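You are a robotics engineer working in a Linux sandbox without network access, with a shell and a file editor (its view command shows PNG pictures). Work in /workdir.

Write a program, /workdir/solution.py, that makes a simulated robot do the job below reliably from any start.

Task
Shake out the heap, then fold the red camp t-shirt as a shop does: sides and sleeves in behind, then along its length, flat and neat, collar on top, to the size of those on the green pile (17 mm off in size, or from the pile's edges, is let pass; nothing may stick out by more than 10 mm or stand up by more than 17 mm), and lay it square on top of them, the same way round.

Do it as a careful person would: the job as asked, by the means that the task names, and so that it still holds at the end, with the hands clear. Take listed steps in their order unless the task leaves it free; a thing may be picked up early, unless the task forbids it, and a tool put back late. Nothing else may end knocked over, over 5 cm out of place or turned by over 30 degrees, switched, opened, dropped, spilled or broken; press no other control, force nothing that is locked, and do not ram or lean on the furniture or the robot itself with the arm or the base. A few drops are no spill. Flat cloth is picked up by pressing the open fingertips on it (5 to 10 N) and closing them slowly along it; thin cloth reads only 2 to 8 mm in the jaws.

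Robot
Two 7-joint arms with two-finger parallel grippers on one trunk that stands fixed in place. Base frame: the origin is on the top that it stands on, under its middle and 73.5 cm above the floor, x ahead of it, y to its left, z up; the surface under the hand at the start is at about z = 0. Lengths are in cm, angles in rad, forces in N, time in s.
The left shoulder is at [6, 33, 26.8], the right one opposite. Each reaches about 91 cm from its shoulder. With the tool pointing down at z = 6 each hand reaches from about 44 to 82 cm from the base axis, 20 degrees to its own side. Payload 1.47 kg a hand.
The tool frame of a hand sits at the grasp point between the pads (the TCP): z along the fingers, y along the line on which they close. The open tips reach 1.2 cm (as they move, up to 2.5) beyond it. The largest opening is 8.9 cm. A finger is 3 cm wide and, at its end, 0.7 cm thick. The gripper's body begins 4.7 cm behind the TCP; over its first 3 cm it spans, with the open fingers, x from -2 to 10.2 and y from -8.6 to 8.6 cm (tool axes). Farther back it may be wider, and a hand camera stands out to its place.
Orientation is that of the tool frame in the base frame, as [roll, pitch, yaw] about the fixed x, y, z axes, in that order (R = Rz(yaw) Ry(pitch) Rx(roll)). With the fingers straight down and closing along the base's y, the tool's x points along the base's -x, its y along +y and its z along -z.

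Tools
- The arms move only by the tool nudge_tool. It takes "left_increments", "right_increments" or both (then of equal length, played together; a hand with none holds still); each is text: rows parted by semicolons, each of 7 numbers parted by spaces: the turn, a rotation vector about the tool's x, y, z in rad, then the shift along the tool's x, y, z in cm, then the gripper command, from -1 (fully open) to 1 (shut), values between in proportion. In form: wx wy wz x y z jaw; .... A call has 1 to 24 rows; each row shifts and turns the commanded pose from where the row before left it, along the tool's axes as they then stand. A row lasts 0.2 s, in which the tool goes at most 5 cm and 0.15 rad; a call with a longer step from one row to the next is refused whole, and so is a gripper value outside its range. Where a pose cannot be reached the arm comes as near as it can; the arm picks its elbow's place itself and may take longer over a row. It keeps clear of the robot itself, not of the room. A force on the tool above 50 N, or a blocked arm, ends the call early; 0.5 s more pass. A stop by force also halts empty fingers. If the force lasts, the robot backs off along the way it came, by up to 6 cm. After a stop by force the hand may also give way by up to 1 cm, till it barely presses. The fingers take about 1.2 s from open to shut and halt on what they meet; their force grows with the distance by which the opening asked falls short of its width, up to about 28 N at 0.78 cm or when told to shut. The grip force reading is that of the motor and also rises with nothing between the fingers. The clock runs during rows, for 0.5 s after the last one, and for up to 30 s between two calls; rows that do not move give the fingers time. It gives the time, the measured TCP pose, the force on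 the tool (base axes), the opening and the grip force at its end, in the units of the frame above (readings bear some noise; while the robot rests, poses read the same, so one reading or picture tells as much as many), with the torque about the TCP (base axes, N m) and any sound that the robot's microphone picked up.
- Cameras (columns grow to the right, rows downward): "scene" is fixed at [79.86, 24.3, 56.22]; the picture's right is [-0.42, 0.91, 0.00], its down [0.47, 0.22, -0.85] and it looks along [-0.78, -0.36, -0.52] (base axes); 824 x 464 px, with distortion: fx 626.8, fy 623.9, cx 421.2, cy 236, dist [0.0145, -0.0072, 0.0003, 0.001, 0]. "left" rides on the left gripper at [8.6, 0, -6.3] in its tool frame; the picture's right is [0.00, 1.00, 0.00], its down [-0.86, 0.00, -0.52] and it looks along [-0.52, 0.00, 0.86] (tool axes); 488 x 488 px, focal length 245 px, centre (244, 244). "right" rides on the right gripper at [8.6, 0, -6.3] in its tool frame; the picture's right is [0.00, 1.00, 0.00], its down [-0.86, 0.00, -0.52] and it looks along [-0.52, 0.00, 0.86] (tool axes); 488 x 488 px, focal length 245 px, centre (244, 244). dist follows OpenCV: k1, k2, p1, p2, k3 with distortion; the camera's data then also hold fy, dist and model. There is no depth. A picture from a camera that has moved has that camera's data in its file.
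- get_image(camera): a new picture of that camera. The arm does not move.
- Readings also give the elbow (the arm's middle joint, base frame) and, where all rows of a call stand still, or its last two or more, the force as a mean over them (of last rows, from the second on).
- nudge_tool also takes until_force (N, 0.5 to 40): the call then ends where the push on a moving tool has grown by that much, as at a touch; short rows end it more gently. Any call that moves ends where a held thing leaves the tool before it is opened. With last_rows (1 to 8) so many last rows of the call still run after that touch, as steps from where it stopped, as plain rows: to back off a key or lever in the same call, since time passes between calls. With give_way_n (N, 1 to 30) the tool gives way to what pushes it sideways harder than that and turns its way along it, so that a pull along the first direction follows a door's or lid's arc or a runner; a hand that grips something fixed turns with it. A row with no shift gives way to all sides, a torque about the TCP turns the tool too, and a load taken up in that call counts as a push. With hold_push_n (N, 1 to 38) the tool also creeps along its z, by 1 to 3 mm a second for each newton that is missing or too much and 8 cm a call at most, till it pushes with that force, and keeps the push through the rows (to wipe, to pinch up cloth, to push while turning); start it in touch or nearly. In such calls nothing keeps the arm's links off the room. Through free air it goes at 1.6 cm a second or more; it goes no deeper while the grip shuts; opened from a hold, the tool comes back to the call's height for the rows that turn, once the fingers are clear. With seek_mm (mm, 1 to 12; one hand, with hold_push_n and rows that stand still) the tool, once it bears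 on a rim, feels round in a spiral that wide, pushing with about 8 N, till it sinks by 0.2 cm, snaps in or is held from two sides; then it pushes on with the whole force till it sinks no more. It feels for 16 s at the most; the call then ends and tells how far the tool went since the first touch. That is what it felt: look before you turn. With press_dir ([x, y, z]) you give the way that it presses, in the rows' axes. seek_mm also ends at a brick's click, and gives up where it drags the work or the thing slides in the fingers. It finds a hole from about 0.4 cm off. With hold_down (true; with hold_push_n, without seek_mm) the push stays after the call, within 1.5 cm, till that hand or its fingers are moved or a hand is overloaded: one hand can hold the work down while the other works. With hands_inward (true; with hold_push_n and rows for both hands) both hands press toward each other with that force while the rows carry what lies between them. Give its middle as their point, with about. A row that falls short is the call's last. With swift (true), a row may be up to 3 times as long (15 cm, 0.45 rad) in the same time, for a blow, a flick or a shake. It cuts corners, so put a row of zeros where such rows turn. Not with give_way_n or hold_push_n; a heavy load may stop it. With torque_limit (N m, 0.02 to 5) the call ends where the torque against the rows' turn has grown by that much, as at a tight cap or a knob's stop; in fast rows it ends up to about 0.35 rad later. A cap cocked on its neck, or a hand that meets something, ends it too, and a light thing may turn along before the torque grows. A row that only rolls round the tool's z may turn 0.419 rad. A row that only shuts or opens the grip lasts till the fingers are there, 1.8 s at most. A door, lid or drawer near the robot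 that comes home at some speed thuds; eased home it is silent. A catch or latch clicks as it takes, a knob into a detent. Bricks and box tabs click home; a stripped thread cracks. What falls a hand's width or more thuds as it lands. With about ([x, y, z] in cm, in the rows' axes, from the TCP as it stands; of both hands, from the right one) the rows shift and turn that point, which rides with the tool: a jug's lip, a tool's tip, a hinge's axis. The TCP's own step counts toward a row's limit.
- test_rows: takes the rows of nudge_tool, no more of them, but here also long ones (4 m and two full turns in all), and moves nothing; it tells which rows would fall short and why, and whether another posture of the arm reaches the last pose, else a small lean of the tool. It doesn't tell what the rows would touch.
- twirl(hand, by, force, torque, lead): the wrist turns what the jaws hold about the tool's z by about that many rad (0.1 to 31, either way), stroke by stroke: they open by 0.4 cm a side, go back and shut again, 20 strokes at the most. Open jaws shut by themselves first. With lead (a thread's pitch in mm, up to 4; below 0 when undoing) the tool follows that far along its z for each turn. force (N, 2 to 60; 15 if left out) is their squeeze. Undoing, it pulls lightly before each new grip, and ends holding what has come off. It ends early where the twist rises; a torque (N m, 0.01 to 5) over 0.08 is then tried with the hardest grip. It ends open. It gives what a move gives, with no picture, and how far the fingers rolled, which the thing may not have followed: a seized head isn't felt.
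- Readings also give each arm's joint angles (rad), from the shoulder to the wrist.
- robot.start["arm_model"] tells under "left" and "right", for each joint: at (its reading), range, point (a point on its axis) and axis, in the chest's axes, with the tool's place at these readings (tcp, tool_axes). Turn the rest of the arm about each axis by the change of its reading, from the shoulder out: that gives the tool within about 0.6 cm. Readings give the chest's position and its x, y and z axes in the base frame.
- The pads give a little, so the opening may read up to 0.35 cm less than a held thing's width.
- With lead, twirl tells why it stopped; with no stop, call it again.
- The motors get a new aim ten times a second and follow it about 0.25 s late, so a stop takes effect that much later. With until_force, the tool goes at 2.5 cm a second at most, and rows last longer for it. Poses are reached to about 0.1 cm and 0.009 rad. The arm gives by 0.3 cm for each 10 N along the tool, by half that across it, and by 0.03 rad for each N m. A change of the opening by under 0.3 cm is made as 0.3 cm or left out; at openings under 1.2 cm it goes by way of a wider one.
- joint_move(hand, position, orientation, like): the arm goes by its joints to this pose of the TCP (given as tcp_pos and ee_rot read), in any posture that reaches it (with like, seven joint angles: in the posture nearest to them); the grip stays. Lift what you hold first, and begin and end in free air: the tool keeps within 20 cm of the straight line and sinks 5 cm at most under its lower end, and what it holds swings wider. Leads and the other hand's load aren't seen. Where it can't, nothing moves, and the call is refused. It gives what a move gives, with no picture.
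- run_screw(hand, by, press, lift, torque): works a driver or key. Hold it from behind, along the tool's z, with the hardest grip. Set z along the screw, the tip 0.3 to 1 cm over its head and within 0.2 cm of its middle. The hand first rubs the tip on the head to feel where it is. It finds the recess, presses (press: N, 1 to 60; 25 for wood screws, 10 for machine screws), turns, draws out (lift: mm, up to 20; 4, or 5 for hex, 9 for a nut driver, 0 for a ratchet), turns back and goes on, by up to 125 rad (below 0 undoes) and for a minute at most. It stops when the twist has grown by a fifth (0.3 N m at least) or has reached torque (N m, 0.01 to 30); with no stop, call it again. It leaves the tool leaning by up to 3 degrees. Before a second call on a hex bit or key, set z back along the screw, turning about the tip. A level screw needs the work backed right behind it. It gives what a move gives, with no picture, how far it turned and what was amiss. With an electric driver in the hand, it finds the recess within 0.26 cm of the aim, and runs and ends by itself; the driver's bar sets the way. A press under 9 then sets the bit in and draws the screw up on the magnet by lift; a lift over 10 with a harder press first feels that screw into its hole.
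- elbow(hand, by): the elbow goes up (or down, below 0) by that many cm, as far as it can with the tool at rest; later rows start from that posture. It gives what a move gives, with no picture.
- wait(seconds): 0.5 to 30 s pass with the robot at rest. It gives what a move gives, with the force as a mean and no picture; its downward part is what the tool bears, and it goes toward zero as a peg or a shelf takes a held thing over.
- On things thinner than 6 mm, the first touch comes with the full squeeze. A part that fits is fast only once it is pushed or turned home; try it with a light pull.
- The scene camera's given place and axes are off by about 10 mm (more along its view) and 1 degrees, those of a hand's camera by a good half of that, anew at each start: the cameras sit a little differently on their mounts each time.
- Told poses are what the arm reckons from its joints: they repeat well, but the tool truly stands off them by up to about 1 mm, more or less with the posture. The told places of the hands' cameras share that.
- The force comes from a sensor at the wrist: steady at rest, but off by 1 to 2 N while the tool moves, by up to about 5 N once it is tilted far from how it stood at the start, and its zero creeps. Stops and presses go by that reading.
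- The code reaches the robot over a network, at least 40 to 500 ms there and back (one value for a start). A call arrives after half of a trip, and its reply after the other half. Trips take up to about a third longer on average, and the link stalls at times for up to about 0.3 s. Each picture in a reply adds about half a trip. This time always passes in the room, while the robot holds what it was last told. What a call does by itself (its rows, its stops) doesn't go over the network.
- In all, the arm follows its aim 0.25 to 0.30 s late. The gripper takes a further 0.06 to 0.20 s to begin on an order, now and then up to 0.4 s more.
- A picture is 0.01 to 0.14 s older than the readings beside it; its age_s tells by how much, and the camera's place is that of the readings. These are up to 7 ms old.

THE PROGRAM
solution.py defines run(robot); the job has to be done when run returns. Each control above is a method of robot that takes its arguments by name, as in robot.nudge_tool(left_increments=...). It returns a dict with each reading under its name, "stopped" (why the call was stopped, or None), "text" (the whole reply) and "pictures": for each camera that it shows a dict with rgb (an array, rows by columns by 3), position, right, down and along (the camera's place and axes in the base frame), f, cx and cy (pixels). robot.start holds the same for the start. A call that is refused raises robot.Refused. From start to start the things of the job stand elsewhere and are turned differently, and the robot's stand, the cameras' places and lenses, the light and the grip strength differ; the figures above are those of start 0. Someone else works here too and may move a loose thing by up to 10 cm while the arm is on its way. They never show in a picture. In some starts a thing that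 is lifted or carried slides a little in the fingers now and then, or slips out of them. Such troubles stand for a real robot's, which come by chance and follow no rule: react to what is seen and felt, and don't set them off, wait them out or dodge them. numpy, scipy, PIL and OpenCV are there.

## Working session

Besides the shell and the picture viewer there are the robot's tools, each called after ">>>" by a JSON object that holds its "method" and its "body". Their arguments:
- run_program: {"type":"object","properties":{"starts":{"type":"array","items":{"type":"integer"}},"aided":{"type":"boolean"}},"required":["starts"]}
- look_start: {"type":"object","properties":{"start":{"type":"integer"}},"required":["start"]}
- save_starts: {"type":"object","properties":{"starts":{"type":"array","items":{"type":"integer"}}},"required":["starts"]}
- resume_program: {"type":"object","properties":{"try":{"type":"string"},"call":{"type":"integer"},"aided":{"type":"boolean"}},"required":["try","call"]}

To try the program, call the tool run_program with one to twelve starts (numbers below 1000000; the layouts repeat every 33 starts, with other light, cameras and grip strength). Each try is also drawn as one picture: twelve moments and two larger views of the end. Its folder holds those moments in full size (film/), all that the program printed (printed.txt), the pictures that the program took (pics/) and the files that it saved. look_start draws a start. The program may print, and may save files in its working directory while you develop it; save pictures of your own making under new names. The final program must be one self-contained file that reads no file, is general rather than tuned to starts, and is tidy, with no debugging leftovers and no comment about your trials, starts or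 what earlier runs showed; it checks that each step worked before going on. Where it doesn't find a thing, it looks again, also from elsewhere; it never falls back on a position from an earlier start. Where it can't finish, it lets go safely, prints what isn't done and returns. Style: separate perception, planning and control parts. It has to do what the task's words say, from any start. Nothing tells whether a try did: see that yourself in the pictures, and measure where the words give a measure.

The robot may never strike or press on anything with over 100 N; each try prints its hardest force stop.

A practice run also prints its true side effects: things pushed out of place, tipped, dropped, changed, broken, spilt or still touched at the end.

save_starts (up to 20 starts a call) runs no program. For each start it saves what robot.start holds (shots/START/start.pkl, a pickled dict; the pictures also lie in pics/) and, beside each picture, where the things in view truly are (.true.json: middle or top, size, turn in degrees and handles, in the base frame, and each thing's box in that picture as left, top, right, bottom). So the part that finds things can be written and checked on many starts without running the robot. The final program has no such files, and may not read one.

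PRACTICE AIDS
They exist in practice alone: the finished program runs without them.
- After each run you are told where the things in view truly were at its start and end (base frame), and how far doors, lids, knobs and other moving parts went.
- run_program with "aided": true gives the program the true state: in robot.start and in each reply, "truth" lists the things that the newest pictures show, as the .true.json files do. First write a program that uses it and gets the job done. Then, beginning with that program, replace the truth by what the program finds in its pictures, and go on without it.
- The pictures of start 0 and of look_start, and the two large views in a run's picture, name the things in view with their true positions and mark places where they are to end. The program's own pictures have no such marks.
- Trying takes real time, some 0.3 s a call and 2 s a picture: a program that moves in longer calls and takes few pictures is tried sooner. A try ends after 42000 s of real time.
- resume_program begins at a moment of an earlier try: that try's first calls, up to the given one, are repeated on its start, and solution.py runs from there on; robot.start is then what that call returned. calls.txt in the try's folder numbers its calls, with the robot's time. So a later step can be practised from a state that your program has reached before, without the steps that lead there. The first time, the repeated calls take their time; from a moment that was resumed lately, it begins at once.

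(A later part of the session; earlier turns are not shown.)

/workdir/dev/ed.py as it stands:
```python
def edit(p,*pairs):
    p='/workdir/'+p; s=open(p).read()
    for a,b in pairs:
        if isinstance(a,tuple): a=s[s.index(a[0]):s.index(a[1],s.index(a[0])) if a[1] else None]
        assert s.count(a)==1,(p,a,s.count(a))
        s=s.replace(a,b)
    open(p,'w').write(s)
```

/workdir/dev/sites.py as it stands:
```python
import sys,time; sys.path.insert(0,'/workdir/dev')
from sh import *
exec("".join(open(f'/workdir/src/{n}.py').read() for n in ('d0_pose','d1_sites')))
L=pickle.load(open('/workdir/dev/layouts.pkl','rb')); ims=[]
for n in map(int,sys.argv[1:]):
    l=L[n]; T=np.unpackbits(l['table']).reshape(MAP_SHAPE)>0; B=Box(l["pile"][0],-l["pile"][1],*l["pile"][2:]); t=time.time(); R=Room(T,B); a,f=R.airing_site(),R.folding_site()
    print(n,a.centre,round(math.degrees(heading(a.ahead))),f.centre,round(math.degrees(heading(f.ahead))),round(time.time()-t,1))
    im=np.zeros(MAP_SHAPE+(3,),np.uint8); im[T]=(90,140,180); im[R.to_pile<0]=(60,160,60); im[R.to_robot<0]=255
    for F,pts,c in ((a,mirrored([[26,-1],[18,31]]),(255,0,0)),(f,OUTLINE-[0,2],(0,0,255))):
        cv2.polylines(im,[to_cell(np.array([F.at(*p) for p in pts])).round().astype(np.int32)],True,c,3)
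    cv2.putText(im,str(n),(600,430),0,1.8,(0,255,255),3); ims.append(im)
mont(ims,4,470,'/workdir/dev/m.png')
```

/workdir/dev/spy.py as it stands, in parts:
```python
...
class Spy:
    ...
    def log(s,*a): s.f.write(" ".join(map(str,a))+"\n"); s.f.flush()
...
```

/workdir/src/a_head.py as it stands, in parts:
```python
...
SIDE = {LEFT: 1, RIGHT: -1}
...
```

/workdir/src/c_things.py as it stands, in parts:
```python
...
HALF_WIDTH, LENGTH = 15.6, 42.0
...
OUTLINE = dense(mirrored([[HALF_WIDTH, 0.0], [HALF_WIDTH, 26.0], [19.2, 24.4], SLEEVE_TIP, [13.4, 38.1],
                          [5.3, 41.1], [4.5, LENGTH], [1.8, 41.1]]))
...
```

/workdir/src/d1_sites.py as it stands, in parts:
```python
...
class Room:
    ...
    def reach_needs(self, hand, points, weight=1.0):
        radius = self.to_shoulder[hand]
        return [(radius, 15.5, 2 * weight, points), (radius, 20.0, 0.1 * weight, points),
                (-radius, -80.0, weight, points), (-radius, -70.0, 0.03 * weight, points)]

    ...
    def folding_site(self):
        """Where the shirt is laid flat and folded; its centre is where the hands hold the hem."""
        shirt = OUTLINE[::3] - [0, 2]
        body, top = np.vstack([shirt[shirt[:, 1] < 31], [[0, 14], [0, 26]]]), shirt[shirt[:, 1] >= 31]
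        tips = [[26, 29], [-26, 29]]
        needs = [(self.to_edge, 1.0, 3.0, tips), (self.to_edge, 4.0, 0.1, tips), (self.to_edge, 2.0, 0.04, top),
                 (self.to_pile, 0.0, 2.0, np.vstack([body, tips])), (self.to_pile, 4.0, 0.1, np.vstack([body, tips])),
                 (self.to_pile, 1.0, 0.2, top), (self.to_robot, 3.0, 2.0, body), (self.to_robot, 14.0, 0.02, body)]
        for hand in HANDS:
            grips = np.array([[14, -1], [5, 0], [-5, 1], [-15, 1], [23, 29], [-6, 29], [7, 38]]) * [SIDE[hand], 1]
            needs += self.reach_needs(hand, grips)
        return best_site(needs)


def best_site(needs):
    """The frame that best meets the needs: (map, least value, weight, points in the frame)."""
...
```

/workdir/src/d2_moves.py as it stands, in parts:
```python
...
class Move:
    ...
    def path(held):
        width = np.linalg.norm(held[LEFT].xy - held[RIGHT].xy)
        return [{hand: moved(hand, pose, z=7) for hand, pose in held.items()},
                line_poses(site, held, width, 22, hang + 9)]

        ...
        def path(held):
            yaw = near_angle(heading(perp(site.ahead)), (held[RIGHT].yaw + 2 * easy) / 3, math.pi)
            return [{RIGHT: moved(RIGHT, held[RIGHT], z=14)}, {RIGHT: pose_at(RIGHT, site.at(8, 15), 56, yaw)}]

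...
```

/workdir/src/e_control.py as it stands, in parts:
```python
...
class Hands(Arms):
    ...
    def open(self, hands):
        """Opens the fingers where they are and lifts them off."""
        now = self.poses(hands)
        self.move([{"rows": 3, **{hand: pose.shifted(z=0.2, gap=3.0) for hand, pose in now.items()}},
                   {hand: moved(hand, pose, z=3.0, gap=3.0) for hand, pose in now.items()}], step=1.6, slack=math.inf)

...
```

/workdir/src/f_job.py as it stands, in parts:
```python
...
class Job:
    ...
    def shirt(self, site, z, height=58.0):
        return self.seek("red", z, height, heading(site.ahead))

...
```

View /workdir/dev/m.png

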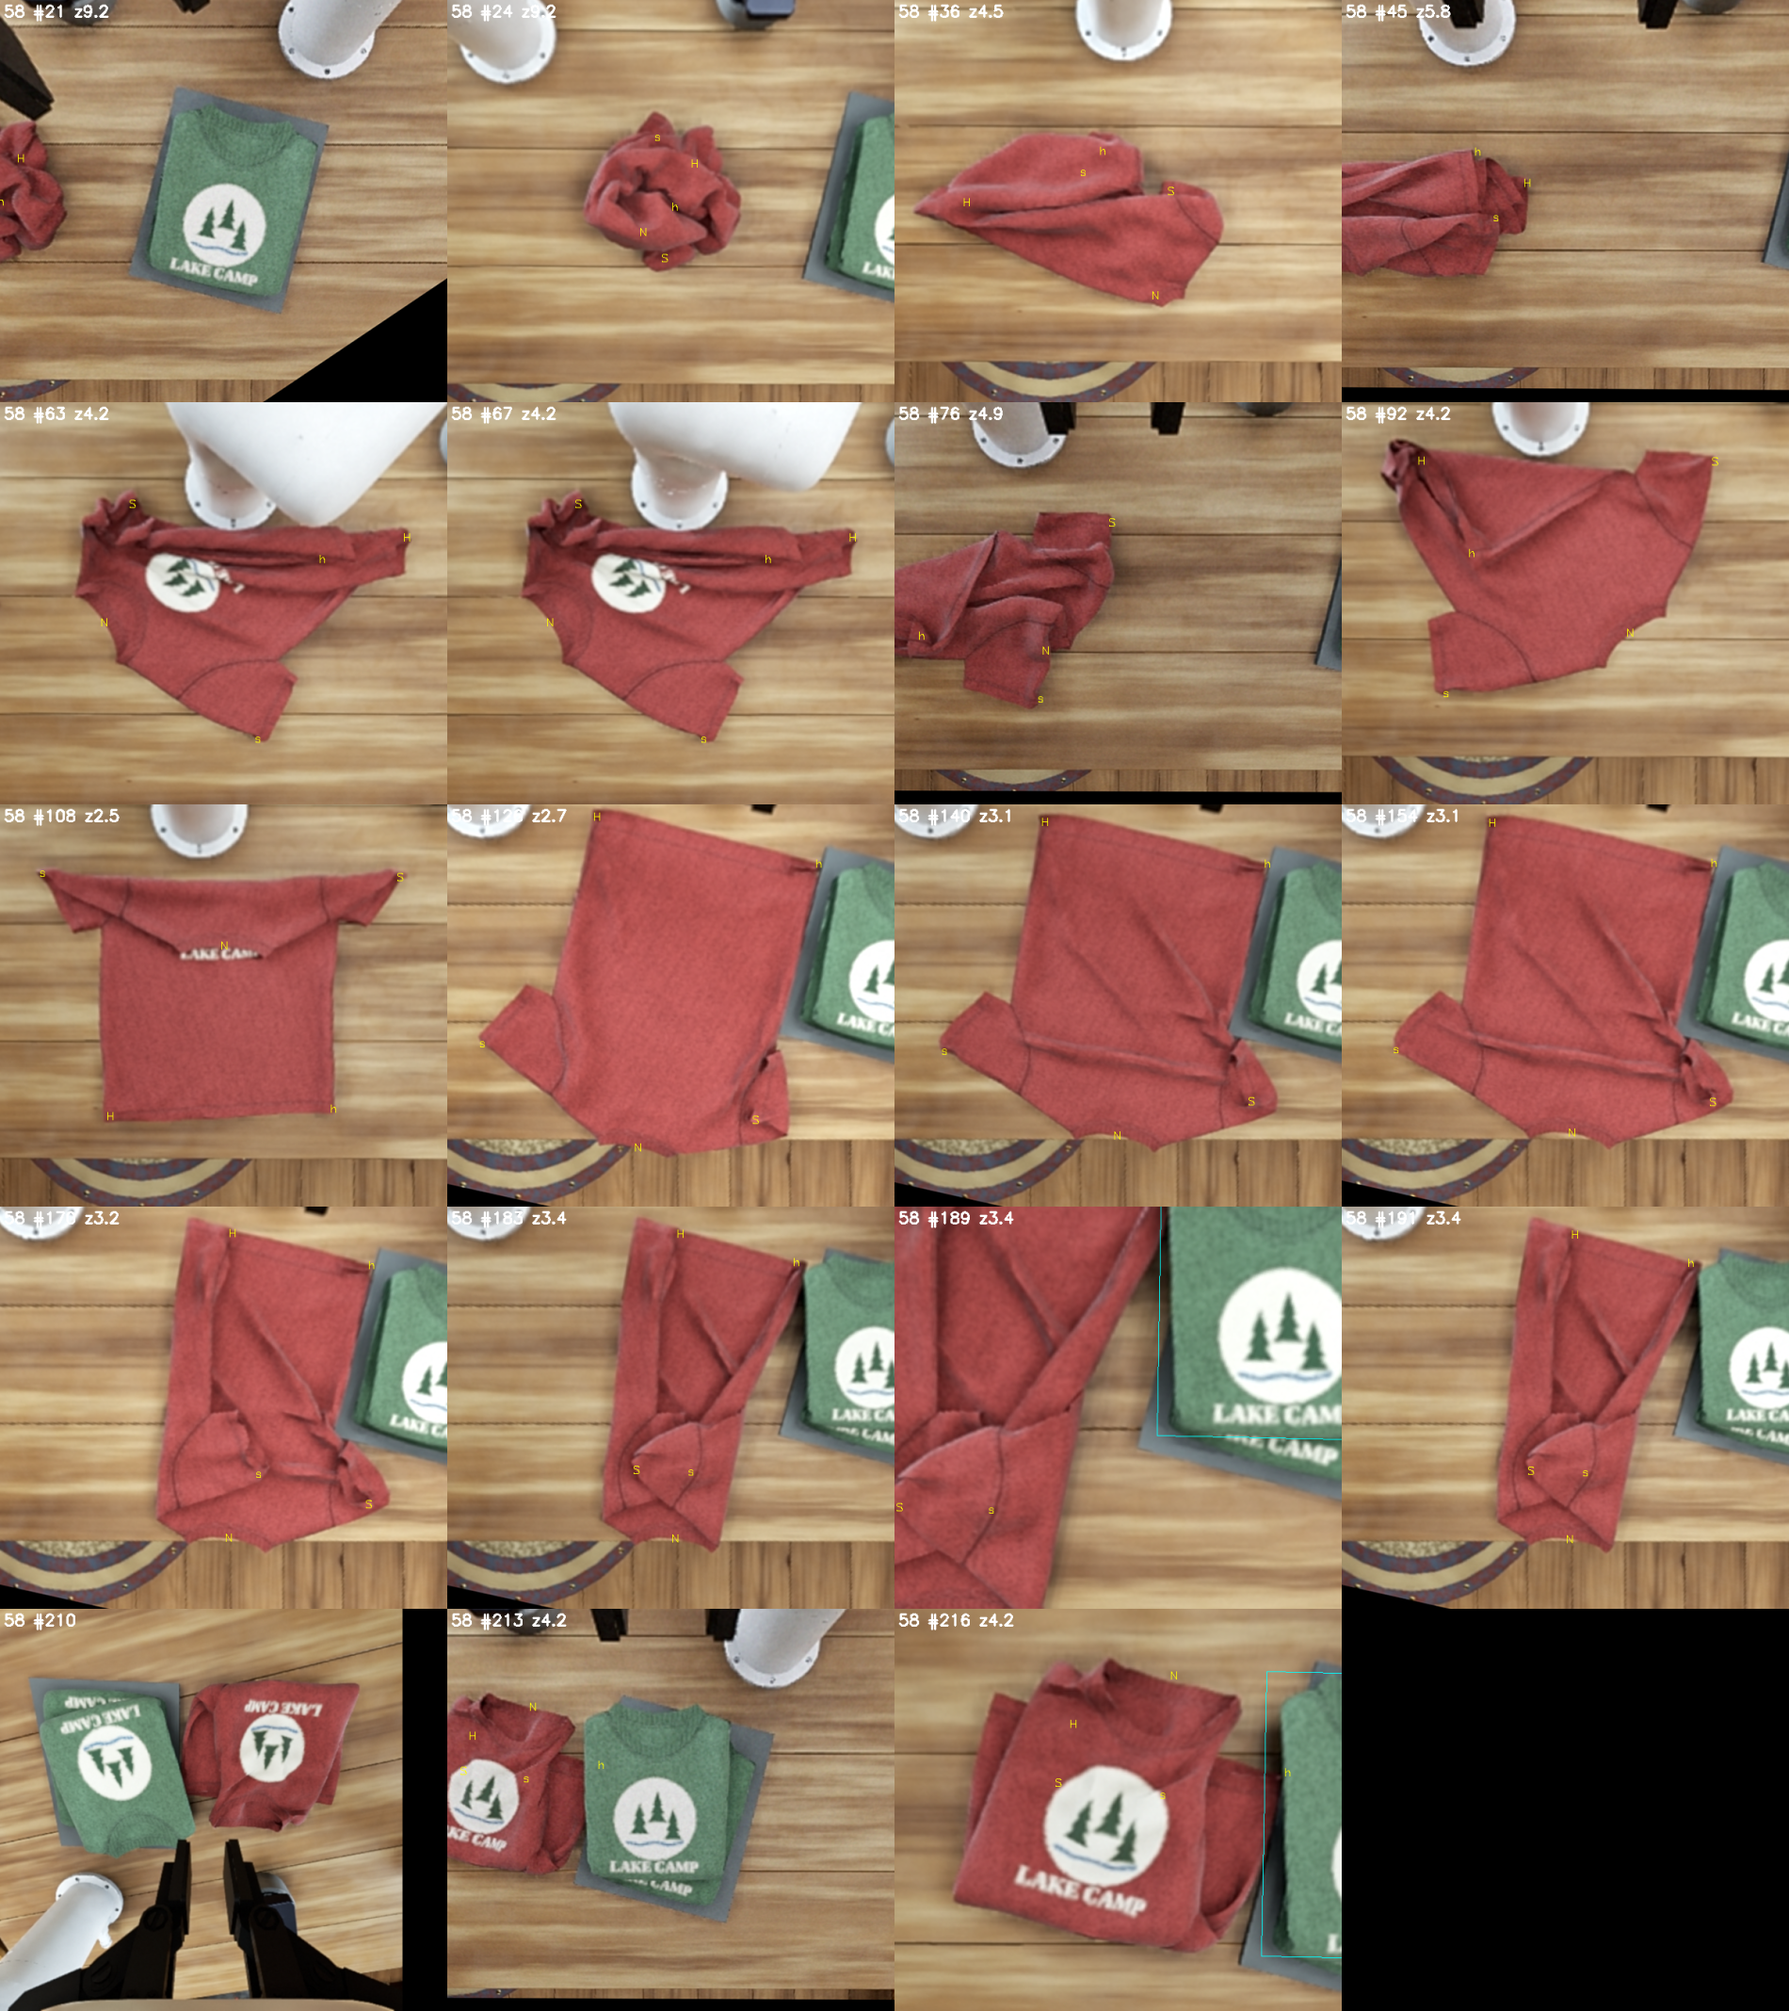

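```bash
cd /workdir; python3 - <<'E'
import sys; sys.path.insert(0,'dev')
from ed import edit
edit('src/d1_sites.py',
 (("        shirt = OUTLINE[::3] - [0, 2]","        return best_site(needs)\n\n\ndef"),
'''        shirt = OUTLINE[::3] - [0, 2]
        body, top = np.vstack([shirt[shirt[:, 1] < 31], [[0, 14], [0, 26]]]), shirt[shirt[:, 1] >= 31]
        tips, corners = [[26, 29], [-26, 29]], [[HALF_WIDTH, 1], [-HALF_WIDTH, 1]]
        needs = [(self.to_edge, 1.0, 3.0, tips), (self.to_edge, 4.0, 0.1, tips), (self.to_edge, 2.0, 0.04, top),
                 (self.to_pile, 1.5, 2.0, np.vstack([body, tips])), (self.to_pile, 5.0, 0.1, np.vstack([body, tips])),
                 (self.to_pile, 4.5, 3.0, corners), (self.to_pile, 1.0, 0.2, top),
                 (self.to_robot, 3.0, 2.0, body), (self.to_robot, 14.0, 0.02, body)]
        for hand in HANDS:
            grips = np.array([[14, -1], [5, 0], [-5, 1], [-15, 1], [23, 29], [-6, 29], [7, 38]]) * [SIDE[hand], 1]
            needs += self.reach_needs(hand, grips)
'''),
 ("(radius, 15.5, 2 * weight, points)","(radius, 14.5, 2 * weight, points)"))
E
python3 dev/sites.py 25 18 32 4 12 31 14 15 2 20 21 30
```

```text
25 [ 15. -30.] 0 [ 21. -11.] 0 0.6
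18 [ 14. -33.] 0 [ 9. -3.] -16 0.6
32 [ 20. -27.] 0 [ 22. -23.] 8 0.6
4 [14. -4.] 28 [9. 1.] 16 0.6
12 [ 15. -32.] 0 [ 20. -24.] 4 0.7
31 [ 16. -13.] 28 [ 9. -1.] -4 0.8
14 [ 24. -23.] 0 [ 26. -12.] 0 0.6
15 [ 27. -31.] 4 [ 25. -22.] 12 0.6
2 [ 15. -22.] 16 [14.  0.] 0 0.6
20 [ 18. -28.] 0 [16. -2.] -8 0.6
21 [ 17. -28.] 0 [14. -2.] -16 0.6
30 [ 17. -28.] 0 [15. -2.] -16 0.6
```

View /workdir/dev/m.png

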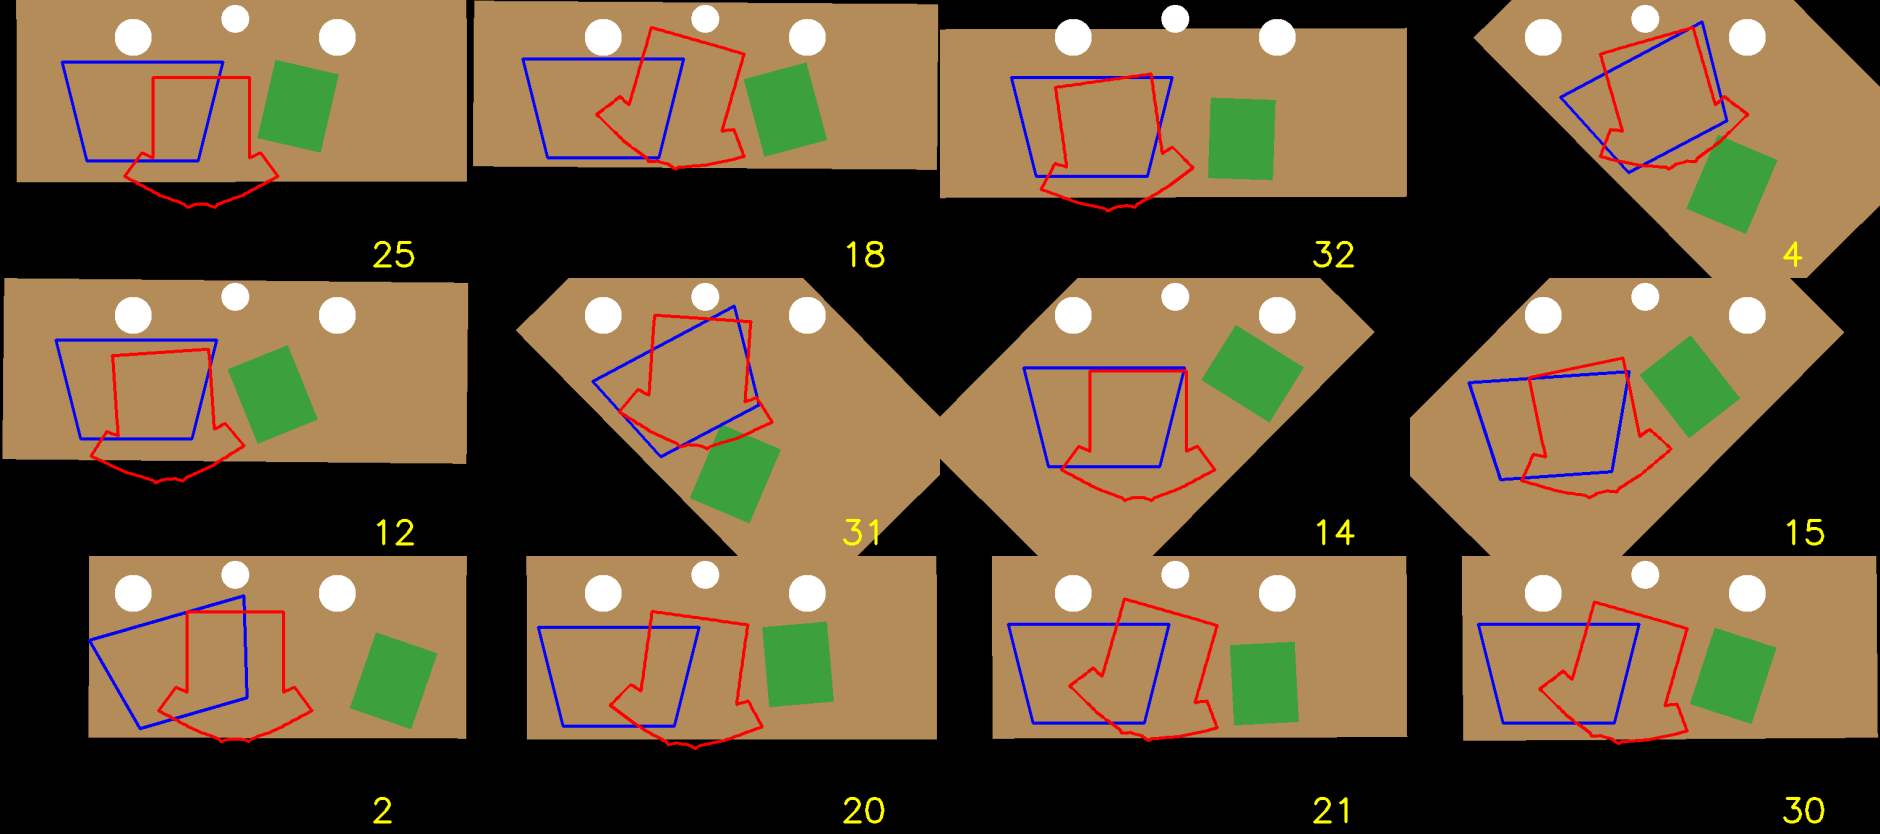

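```bash
cd /workdir; grep -n -A26 'def length_folds' old/src_028/d2_moves.py; grep -n 'ROUNDING\|length_folds\|def release' -A1 old/src_028/*.py | head -40;  for r in 028_start1 028_start14 028_start20; do grep 'fold_length' runs/$r/log.txt | grep -v ' test ' | cut -c1-200; done; python3 dev/sv.py 4 028_1:90:115 028_14:95:115 028_20:100:130
```

```text
224:def length_folds(cloth, strip, length, depth):
225-    """Ways to fold the collar end over the hem so that the packet has the given length."""
226-    ahead, pinches = strip.ahead, end_pinches(cloth, strip, 1, 3.0 + depth)
227-    overshoot = 2 * length - strip.length + 0.5
228-    hem = strip.at(0, -strip.length / 2)
229-    least = next(draw for draw in range(40) if (hem + draw * ahead)[0] > 19)
230-    for draw in (least, least + 4, least + 8):
231-        for tilt in (rad(20), rad(10)):
232-            def path(held, draw=draw, tilt=tilt):
233-                held = {hand: moved(hand, pose, ahead * draw, 1.0 if draw else 0.0) for hand, pose in held.items()}
234-                ends = {}
235-                for hand, pose in held.items():
236-                    across, along = strip.local(pose.xy - ahead * draw)
237-                    end = strip.at(across, draw - along - overshoot)
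238-                    ends[hand] = Pose(np.array([*end, 2.0]), pose.yaw, ahead * tilt, 0.0)
239-                return [held] + arc(held, ends, 0.8, 14)
240-
241-            yield Move(pinches, path)
242-
243-
244-def carry_poses(frame, packet, held, along, z, pitch, roll):
245-    """The hands as they gripped the packet, were it at frame and shifted along it; their wrists stay apart."""
246-    turn = near_angle(heading(frame.ahead) - heading(packet.ahead), 0.0, 2 * math.pi)
247-    lean, poses = frame.ahead * pitch + perp(frame.ahead) * roll, {}
248-    for hand in (LEFT, RIGHT):
249-        wanted = lean - frame.outward(hand) * SCOOP
250-        xy = frame.at(*(packet.local(held[hand].xy) + [0, along]))
old/src_028/d2_moves.py:224:def length_folds(cloth, strip, length, depth):
old/src_028/d2_moves.py-225-    """Ways to fold the collar end over the hem so that the packet has the given length."""
--
old/src_028/e_control.py:156:    def release(self, ways, steps):
old/src_028/e_control.py-157-        """Opens the fingers a little and takes them off the cloth, each hand its own way."""
--
old/src_028/f_job.py:4:ROUNDING = np.array([0.5, 0.8])  # a folded shirt is this much wider and longer than its top looks
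old/src_028/f_job.py-5-
--
old/src_028/f_job.py:57:                width, length = ROUNDING + [box.width, box.length]
old/src_028/f_job.py-58-                self.room = Room(self.table, replace(box, width=width, length=length))
--
old/src_028/f_job.py:199:        self.hands.carry(self.hands.take(length_folds(cloth, strip, self.room.pile.length, depth)), step=3.5)
old/src_028/f_job.py-200-        self.places["red"] = (self.hands.pose(LEFT).xy + self.hands.pose(RIGHT).xy) / 2 + 8 * strip.ahead
[100] fold_length/take t=222.6 real=2000 | l [58.7,6.5,15.5] F[0.2,0.1,0.3] g4.56 e44 | r [59.4,-9.5,15.6] F[-0.1,-0.4,-0.4] g4.6 e49 
[101] fold_length/take t=224.4 real=2011 | l [58.6,6.3,3.7] F[0.2,0.0,0.0] g4.56 e40 | r [59.3,-9.4,3.7] F[0.1,-0.5,0.0] g4.6 e45 
[102] fold_length/take t=227.0 real=2059 | l [56.7,6.3,3.1] F[1.5,0.3,5.8] g0.36 e41 | r [57.4,-9.3,3.0] F[1.1,0.1,5.1] g0.48 e46 
[103] fold_length/carry t=230.2 real=2111 | l [41.5,6.8,18.2] F[0.3,0.0,-0.2] g0.36 e51 | r [41.3,-8.9,18.9] F[-0.2,-0.4,-0.2] g0.2 e56 
[104] fold_length/carry t=233.6 real=2161 | l [21.2,7.2,4.4] F[0.0,0.2,1.3] g0.36 e56 | r [19.9,-8.4,4.4] F[-0.3,-0.1,0.5] g0.2 e56 
[105] fold_length/release t=235.0 real=2185 | l [20.3,7.2,4.3] F[0.2,0.1,0.2] g2.04 e57 | r [19.9,-8.4,4.5] F[-0.3,-0.2,-0.3] g2.0 e57  right hand out of reach, approached as far as the arm can: row 4
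[101] fold_length/take t=233.2 real=2180 | l [64.1,-3.0,15.4] F[0.1,0.3,0.2] g4.47 e36 | r [63.6,-18.9,15.5] F[-0.2,0.3,0.3] g4.32 e50 
[102] fold_length/take t=234.8 real=2186 | l [63.9,-3.2,3.6] F[0.1,0.3,0.3] g4.47 e31 | r [63.6,-18.8,3.7] F[-0.4,0.4,0.9] g4.32 e47 
[103] fold_length/take t=237.4 real=2228 | l [62.0,-3.3,3.0] F[0.8,0.1,5.8] g0.43 e32 | r [61.7,-18.7,3.1] F[0.5,0.1,4.7] g0.35 e48 
[104] fold_length/carry t=241.1 real=2291 | l [44.5,-3.4,18.3] F[0.2,-0.3,-0.1] g0.41 e44 | r [44.5,-18.8,18.1] F[0.1,0.6,0.3] g0.32 e57 
[105] fold_length/carry t=245.4 real=2363 | l [22.9,-3.3,4.0] F[-0.3,-0.4,2.8] g0.41 e52 | r [23.5,-18.7,4.2] F[0.2,0.3,2.5] g0.32 e55 
[106] fold_length/release t=246.8 real=2388 | l [22.0,-3.2,4.0] F[-0.1,0.0,0.3] g2.0 e52 | r [23.3,-18.7,4.2] F[0.2,0.3,1.1] g1.97 e55  right hand out of reach, approached as far as the arm can: row 4
[105] fold_length/take t=240.5 real=2146 | l [53.2,0.1,15.5] F[-0.1,0.2,-0.1] g4.4 e46 | r [51.6,-16.0,15.7] F[-0.1,-0.4,0.0] g4.59 e55 
[106] fold_length/take t=242.2 real=2150 | l [53.0,0.1,3.8] F[0.0,-0.1,0.2] g4.4 e42 | r [51.4,-16.1,3.6] F[0.3,-0.6,0.0] g4.59 e52 
[107] fold_length/take t=244.8 real=2193 | l [51.1,0.3,3.0] F[0.6,-0.4,5.8] g0.44 e43 | r [49.4,-15.7,2.9] F[1.2,-0.2,4.9] g0.22 e53 
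[108] fold_length/carry t=248.3 real=2255 | l [43.4,1.3,18.4] F[-0.3,0.5,-0.2] g0.41 e53 | r [41.6,-14.8,18.6] F[-0.2,-0.3,-0.3] g0.22 e56 
[109] fold_length/carry t=252.5 real=2331 | l [20.6,4.2,4.3] F[-0.5,-0.5,1.3] g0.44 e56 | r [18.5,-12.0,4.2] F[-0.6,-0.2,1.7] g0.22 e56 
[110] fold_length/release t=254.8 real=2369 | l [15.7,4.8,7.2] F[-0.2,-0.1,0.0] g2.04 e56 | r [13.6,-11.4,7.2] F[0.2,-0.7,0.1] g1.96 e52 
```

View /workdir/dev/m.png

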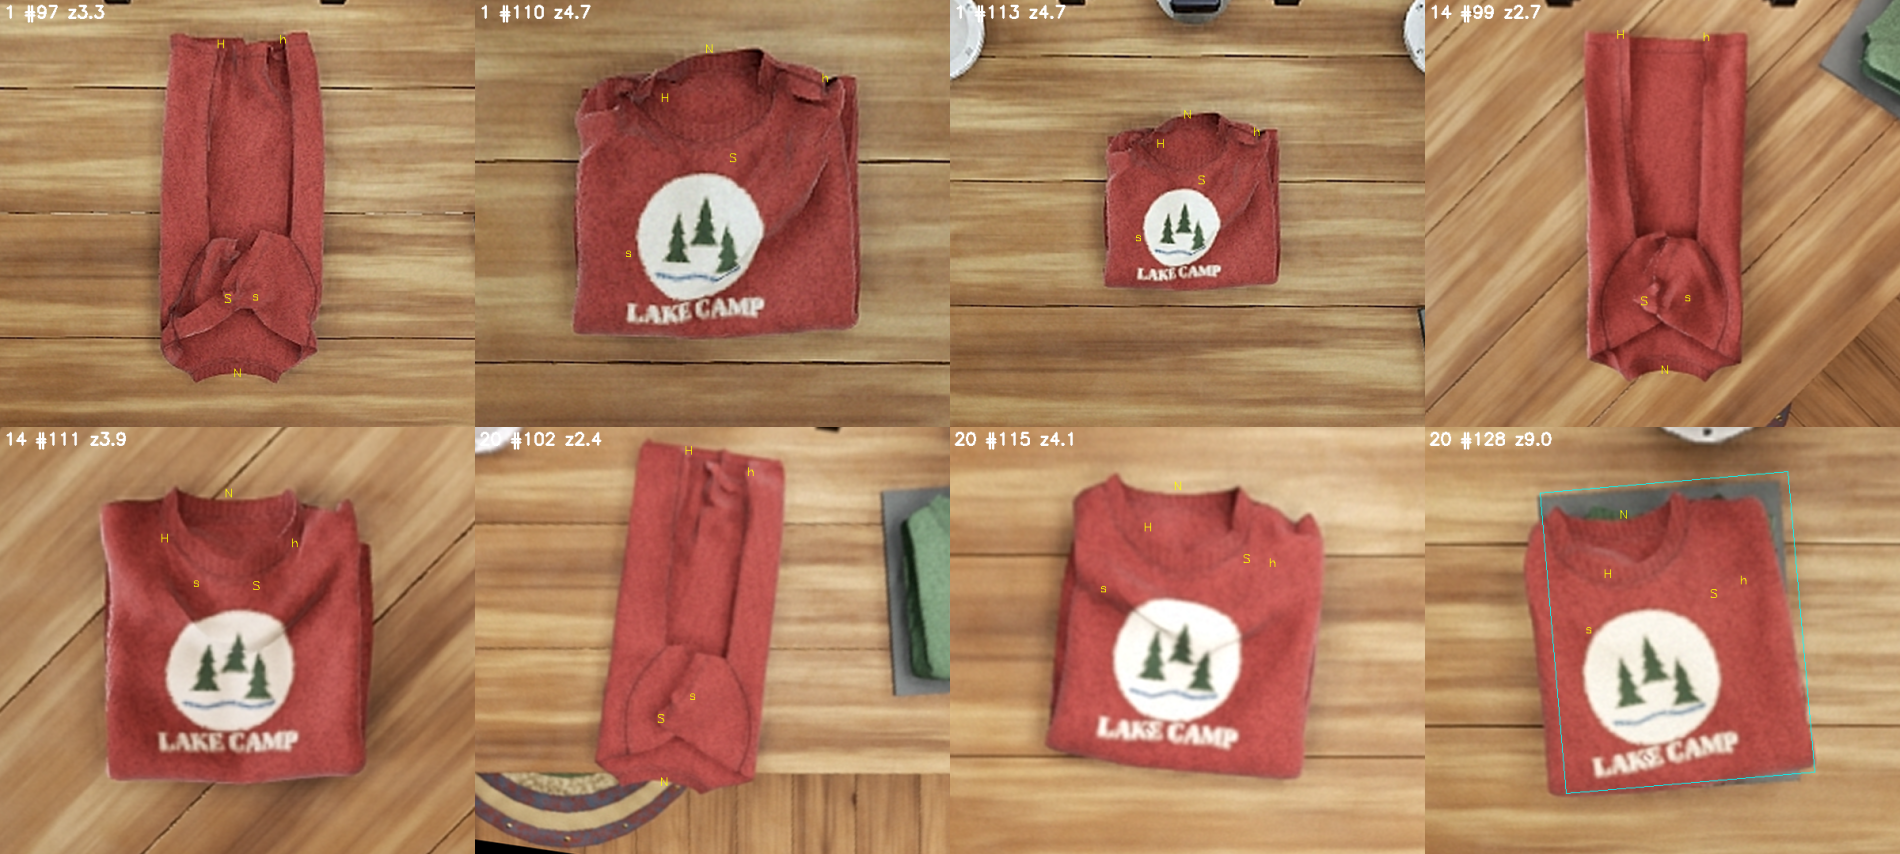

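```bash
cd /workdir; python3 - <<'E'
import re,glob,collections
import numpy as np
F=collections.defaultdict(list); G=collections.defaultdict(list)
for f in sorted(glob.glob('runs/02[5-9]_*/log.txt')+glob.glob('runs/03*/log.txt')):
    L=[l for l in open(f) if re.match(r'\[\d+\] \w+/take t=',l)]
    P=[(re.match(r'\[(\d+)\] (\w+)',l).groups(),re.findall(r'\| (\w) \[(.*?)\] F\[(.*?)\] g([\d.]+)',l)) for l in L]
    for (a,A),(b,B) in zip(P,P[1:]):
        if int(b[0])==int(a[0])+1:
            for x,y in zip(A,B):
                if float(x[3])>2.5 and float(x[1].split(',')[2])<6 and float(y[3])<float(x[3])-0.2:
                    F[a[1]].append(float(x[2].split(',')[2])); G[a[1]].append(float(y[3]))
for k in F: print(k,len(F[k]),'F',np.sort(F[k])[-5:],'gap',np.sort(G[k])[:4],np.sort(G[k])[-5:])
E
grep -h 'left the tool' runs/0[23]*/log.txt | cut -c1-60,170-400 | head
```

```text
trail 59 F [0.7 0.7 0.9 1.4 1.4] gap [0.   0.   0.   0.24] [0.85 0.88 0.88 0.88 0.89]
take_far_tip 30 F [0.6 0.6 0.6 0.8 0.9] gap [0.24 0.28 0.32 0.32] [0.68 0.68 0.7  0.72 0.8 ]
take_hem 26 F [0.4 0.4 0.5 0.6 0.7] gap [0.15 0.23 0.23 0.23] [0.36 0.39 0.41 0.55 0.68]
pull_sleeves 14 F [0.6 0.9 0.9 1.  1.5] gap [0.27 0.29 0.3  0.31] [0.36 0.36 0.4  0.47 0.59]
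fold_side 22 F [ 0.5  0.5  0.6  1.6 12. ] gap [0.15 0.2  0.2  0.22] [0.44 0.44 0.47 0.51 3.04]
take_sleeves 16 F [0.2 0.3 0.3 0.4 0.7] gap [0.31 0.33 0.35 0.36] [0.75 0.76 0.8  0.81 0.88]
fold_length 10 F [0.2 0.3 0.3 0.4 0.9] gap [0.22 0.32 0.35 0.36] [0.43 0.44 0.47 0.48 0.6 ]
stack 6 F [0.  0.2 0.4 0.4 0.6] gap [0.39 0.43 0.44 0.48] [0.43 0.44 0.48 0.49 0.57]
draw_in 2 F [0.1 0.3] gap [0.3  0.44] [0.3  0.44]
```

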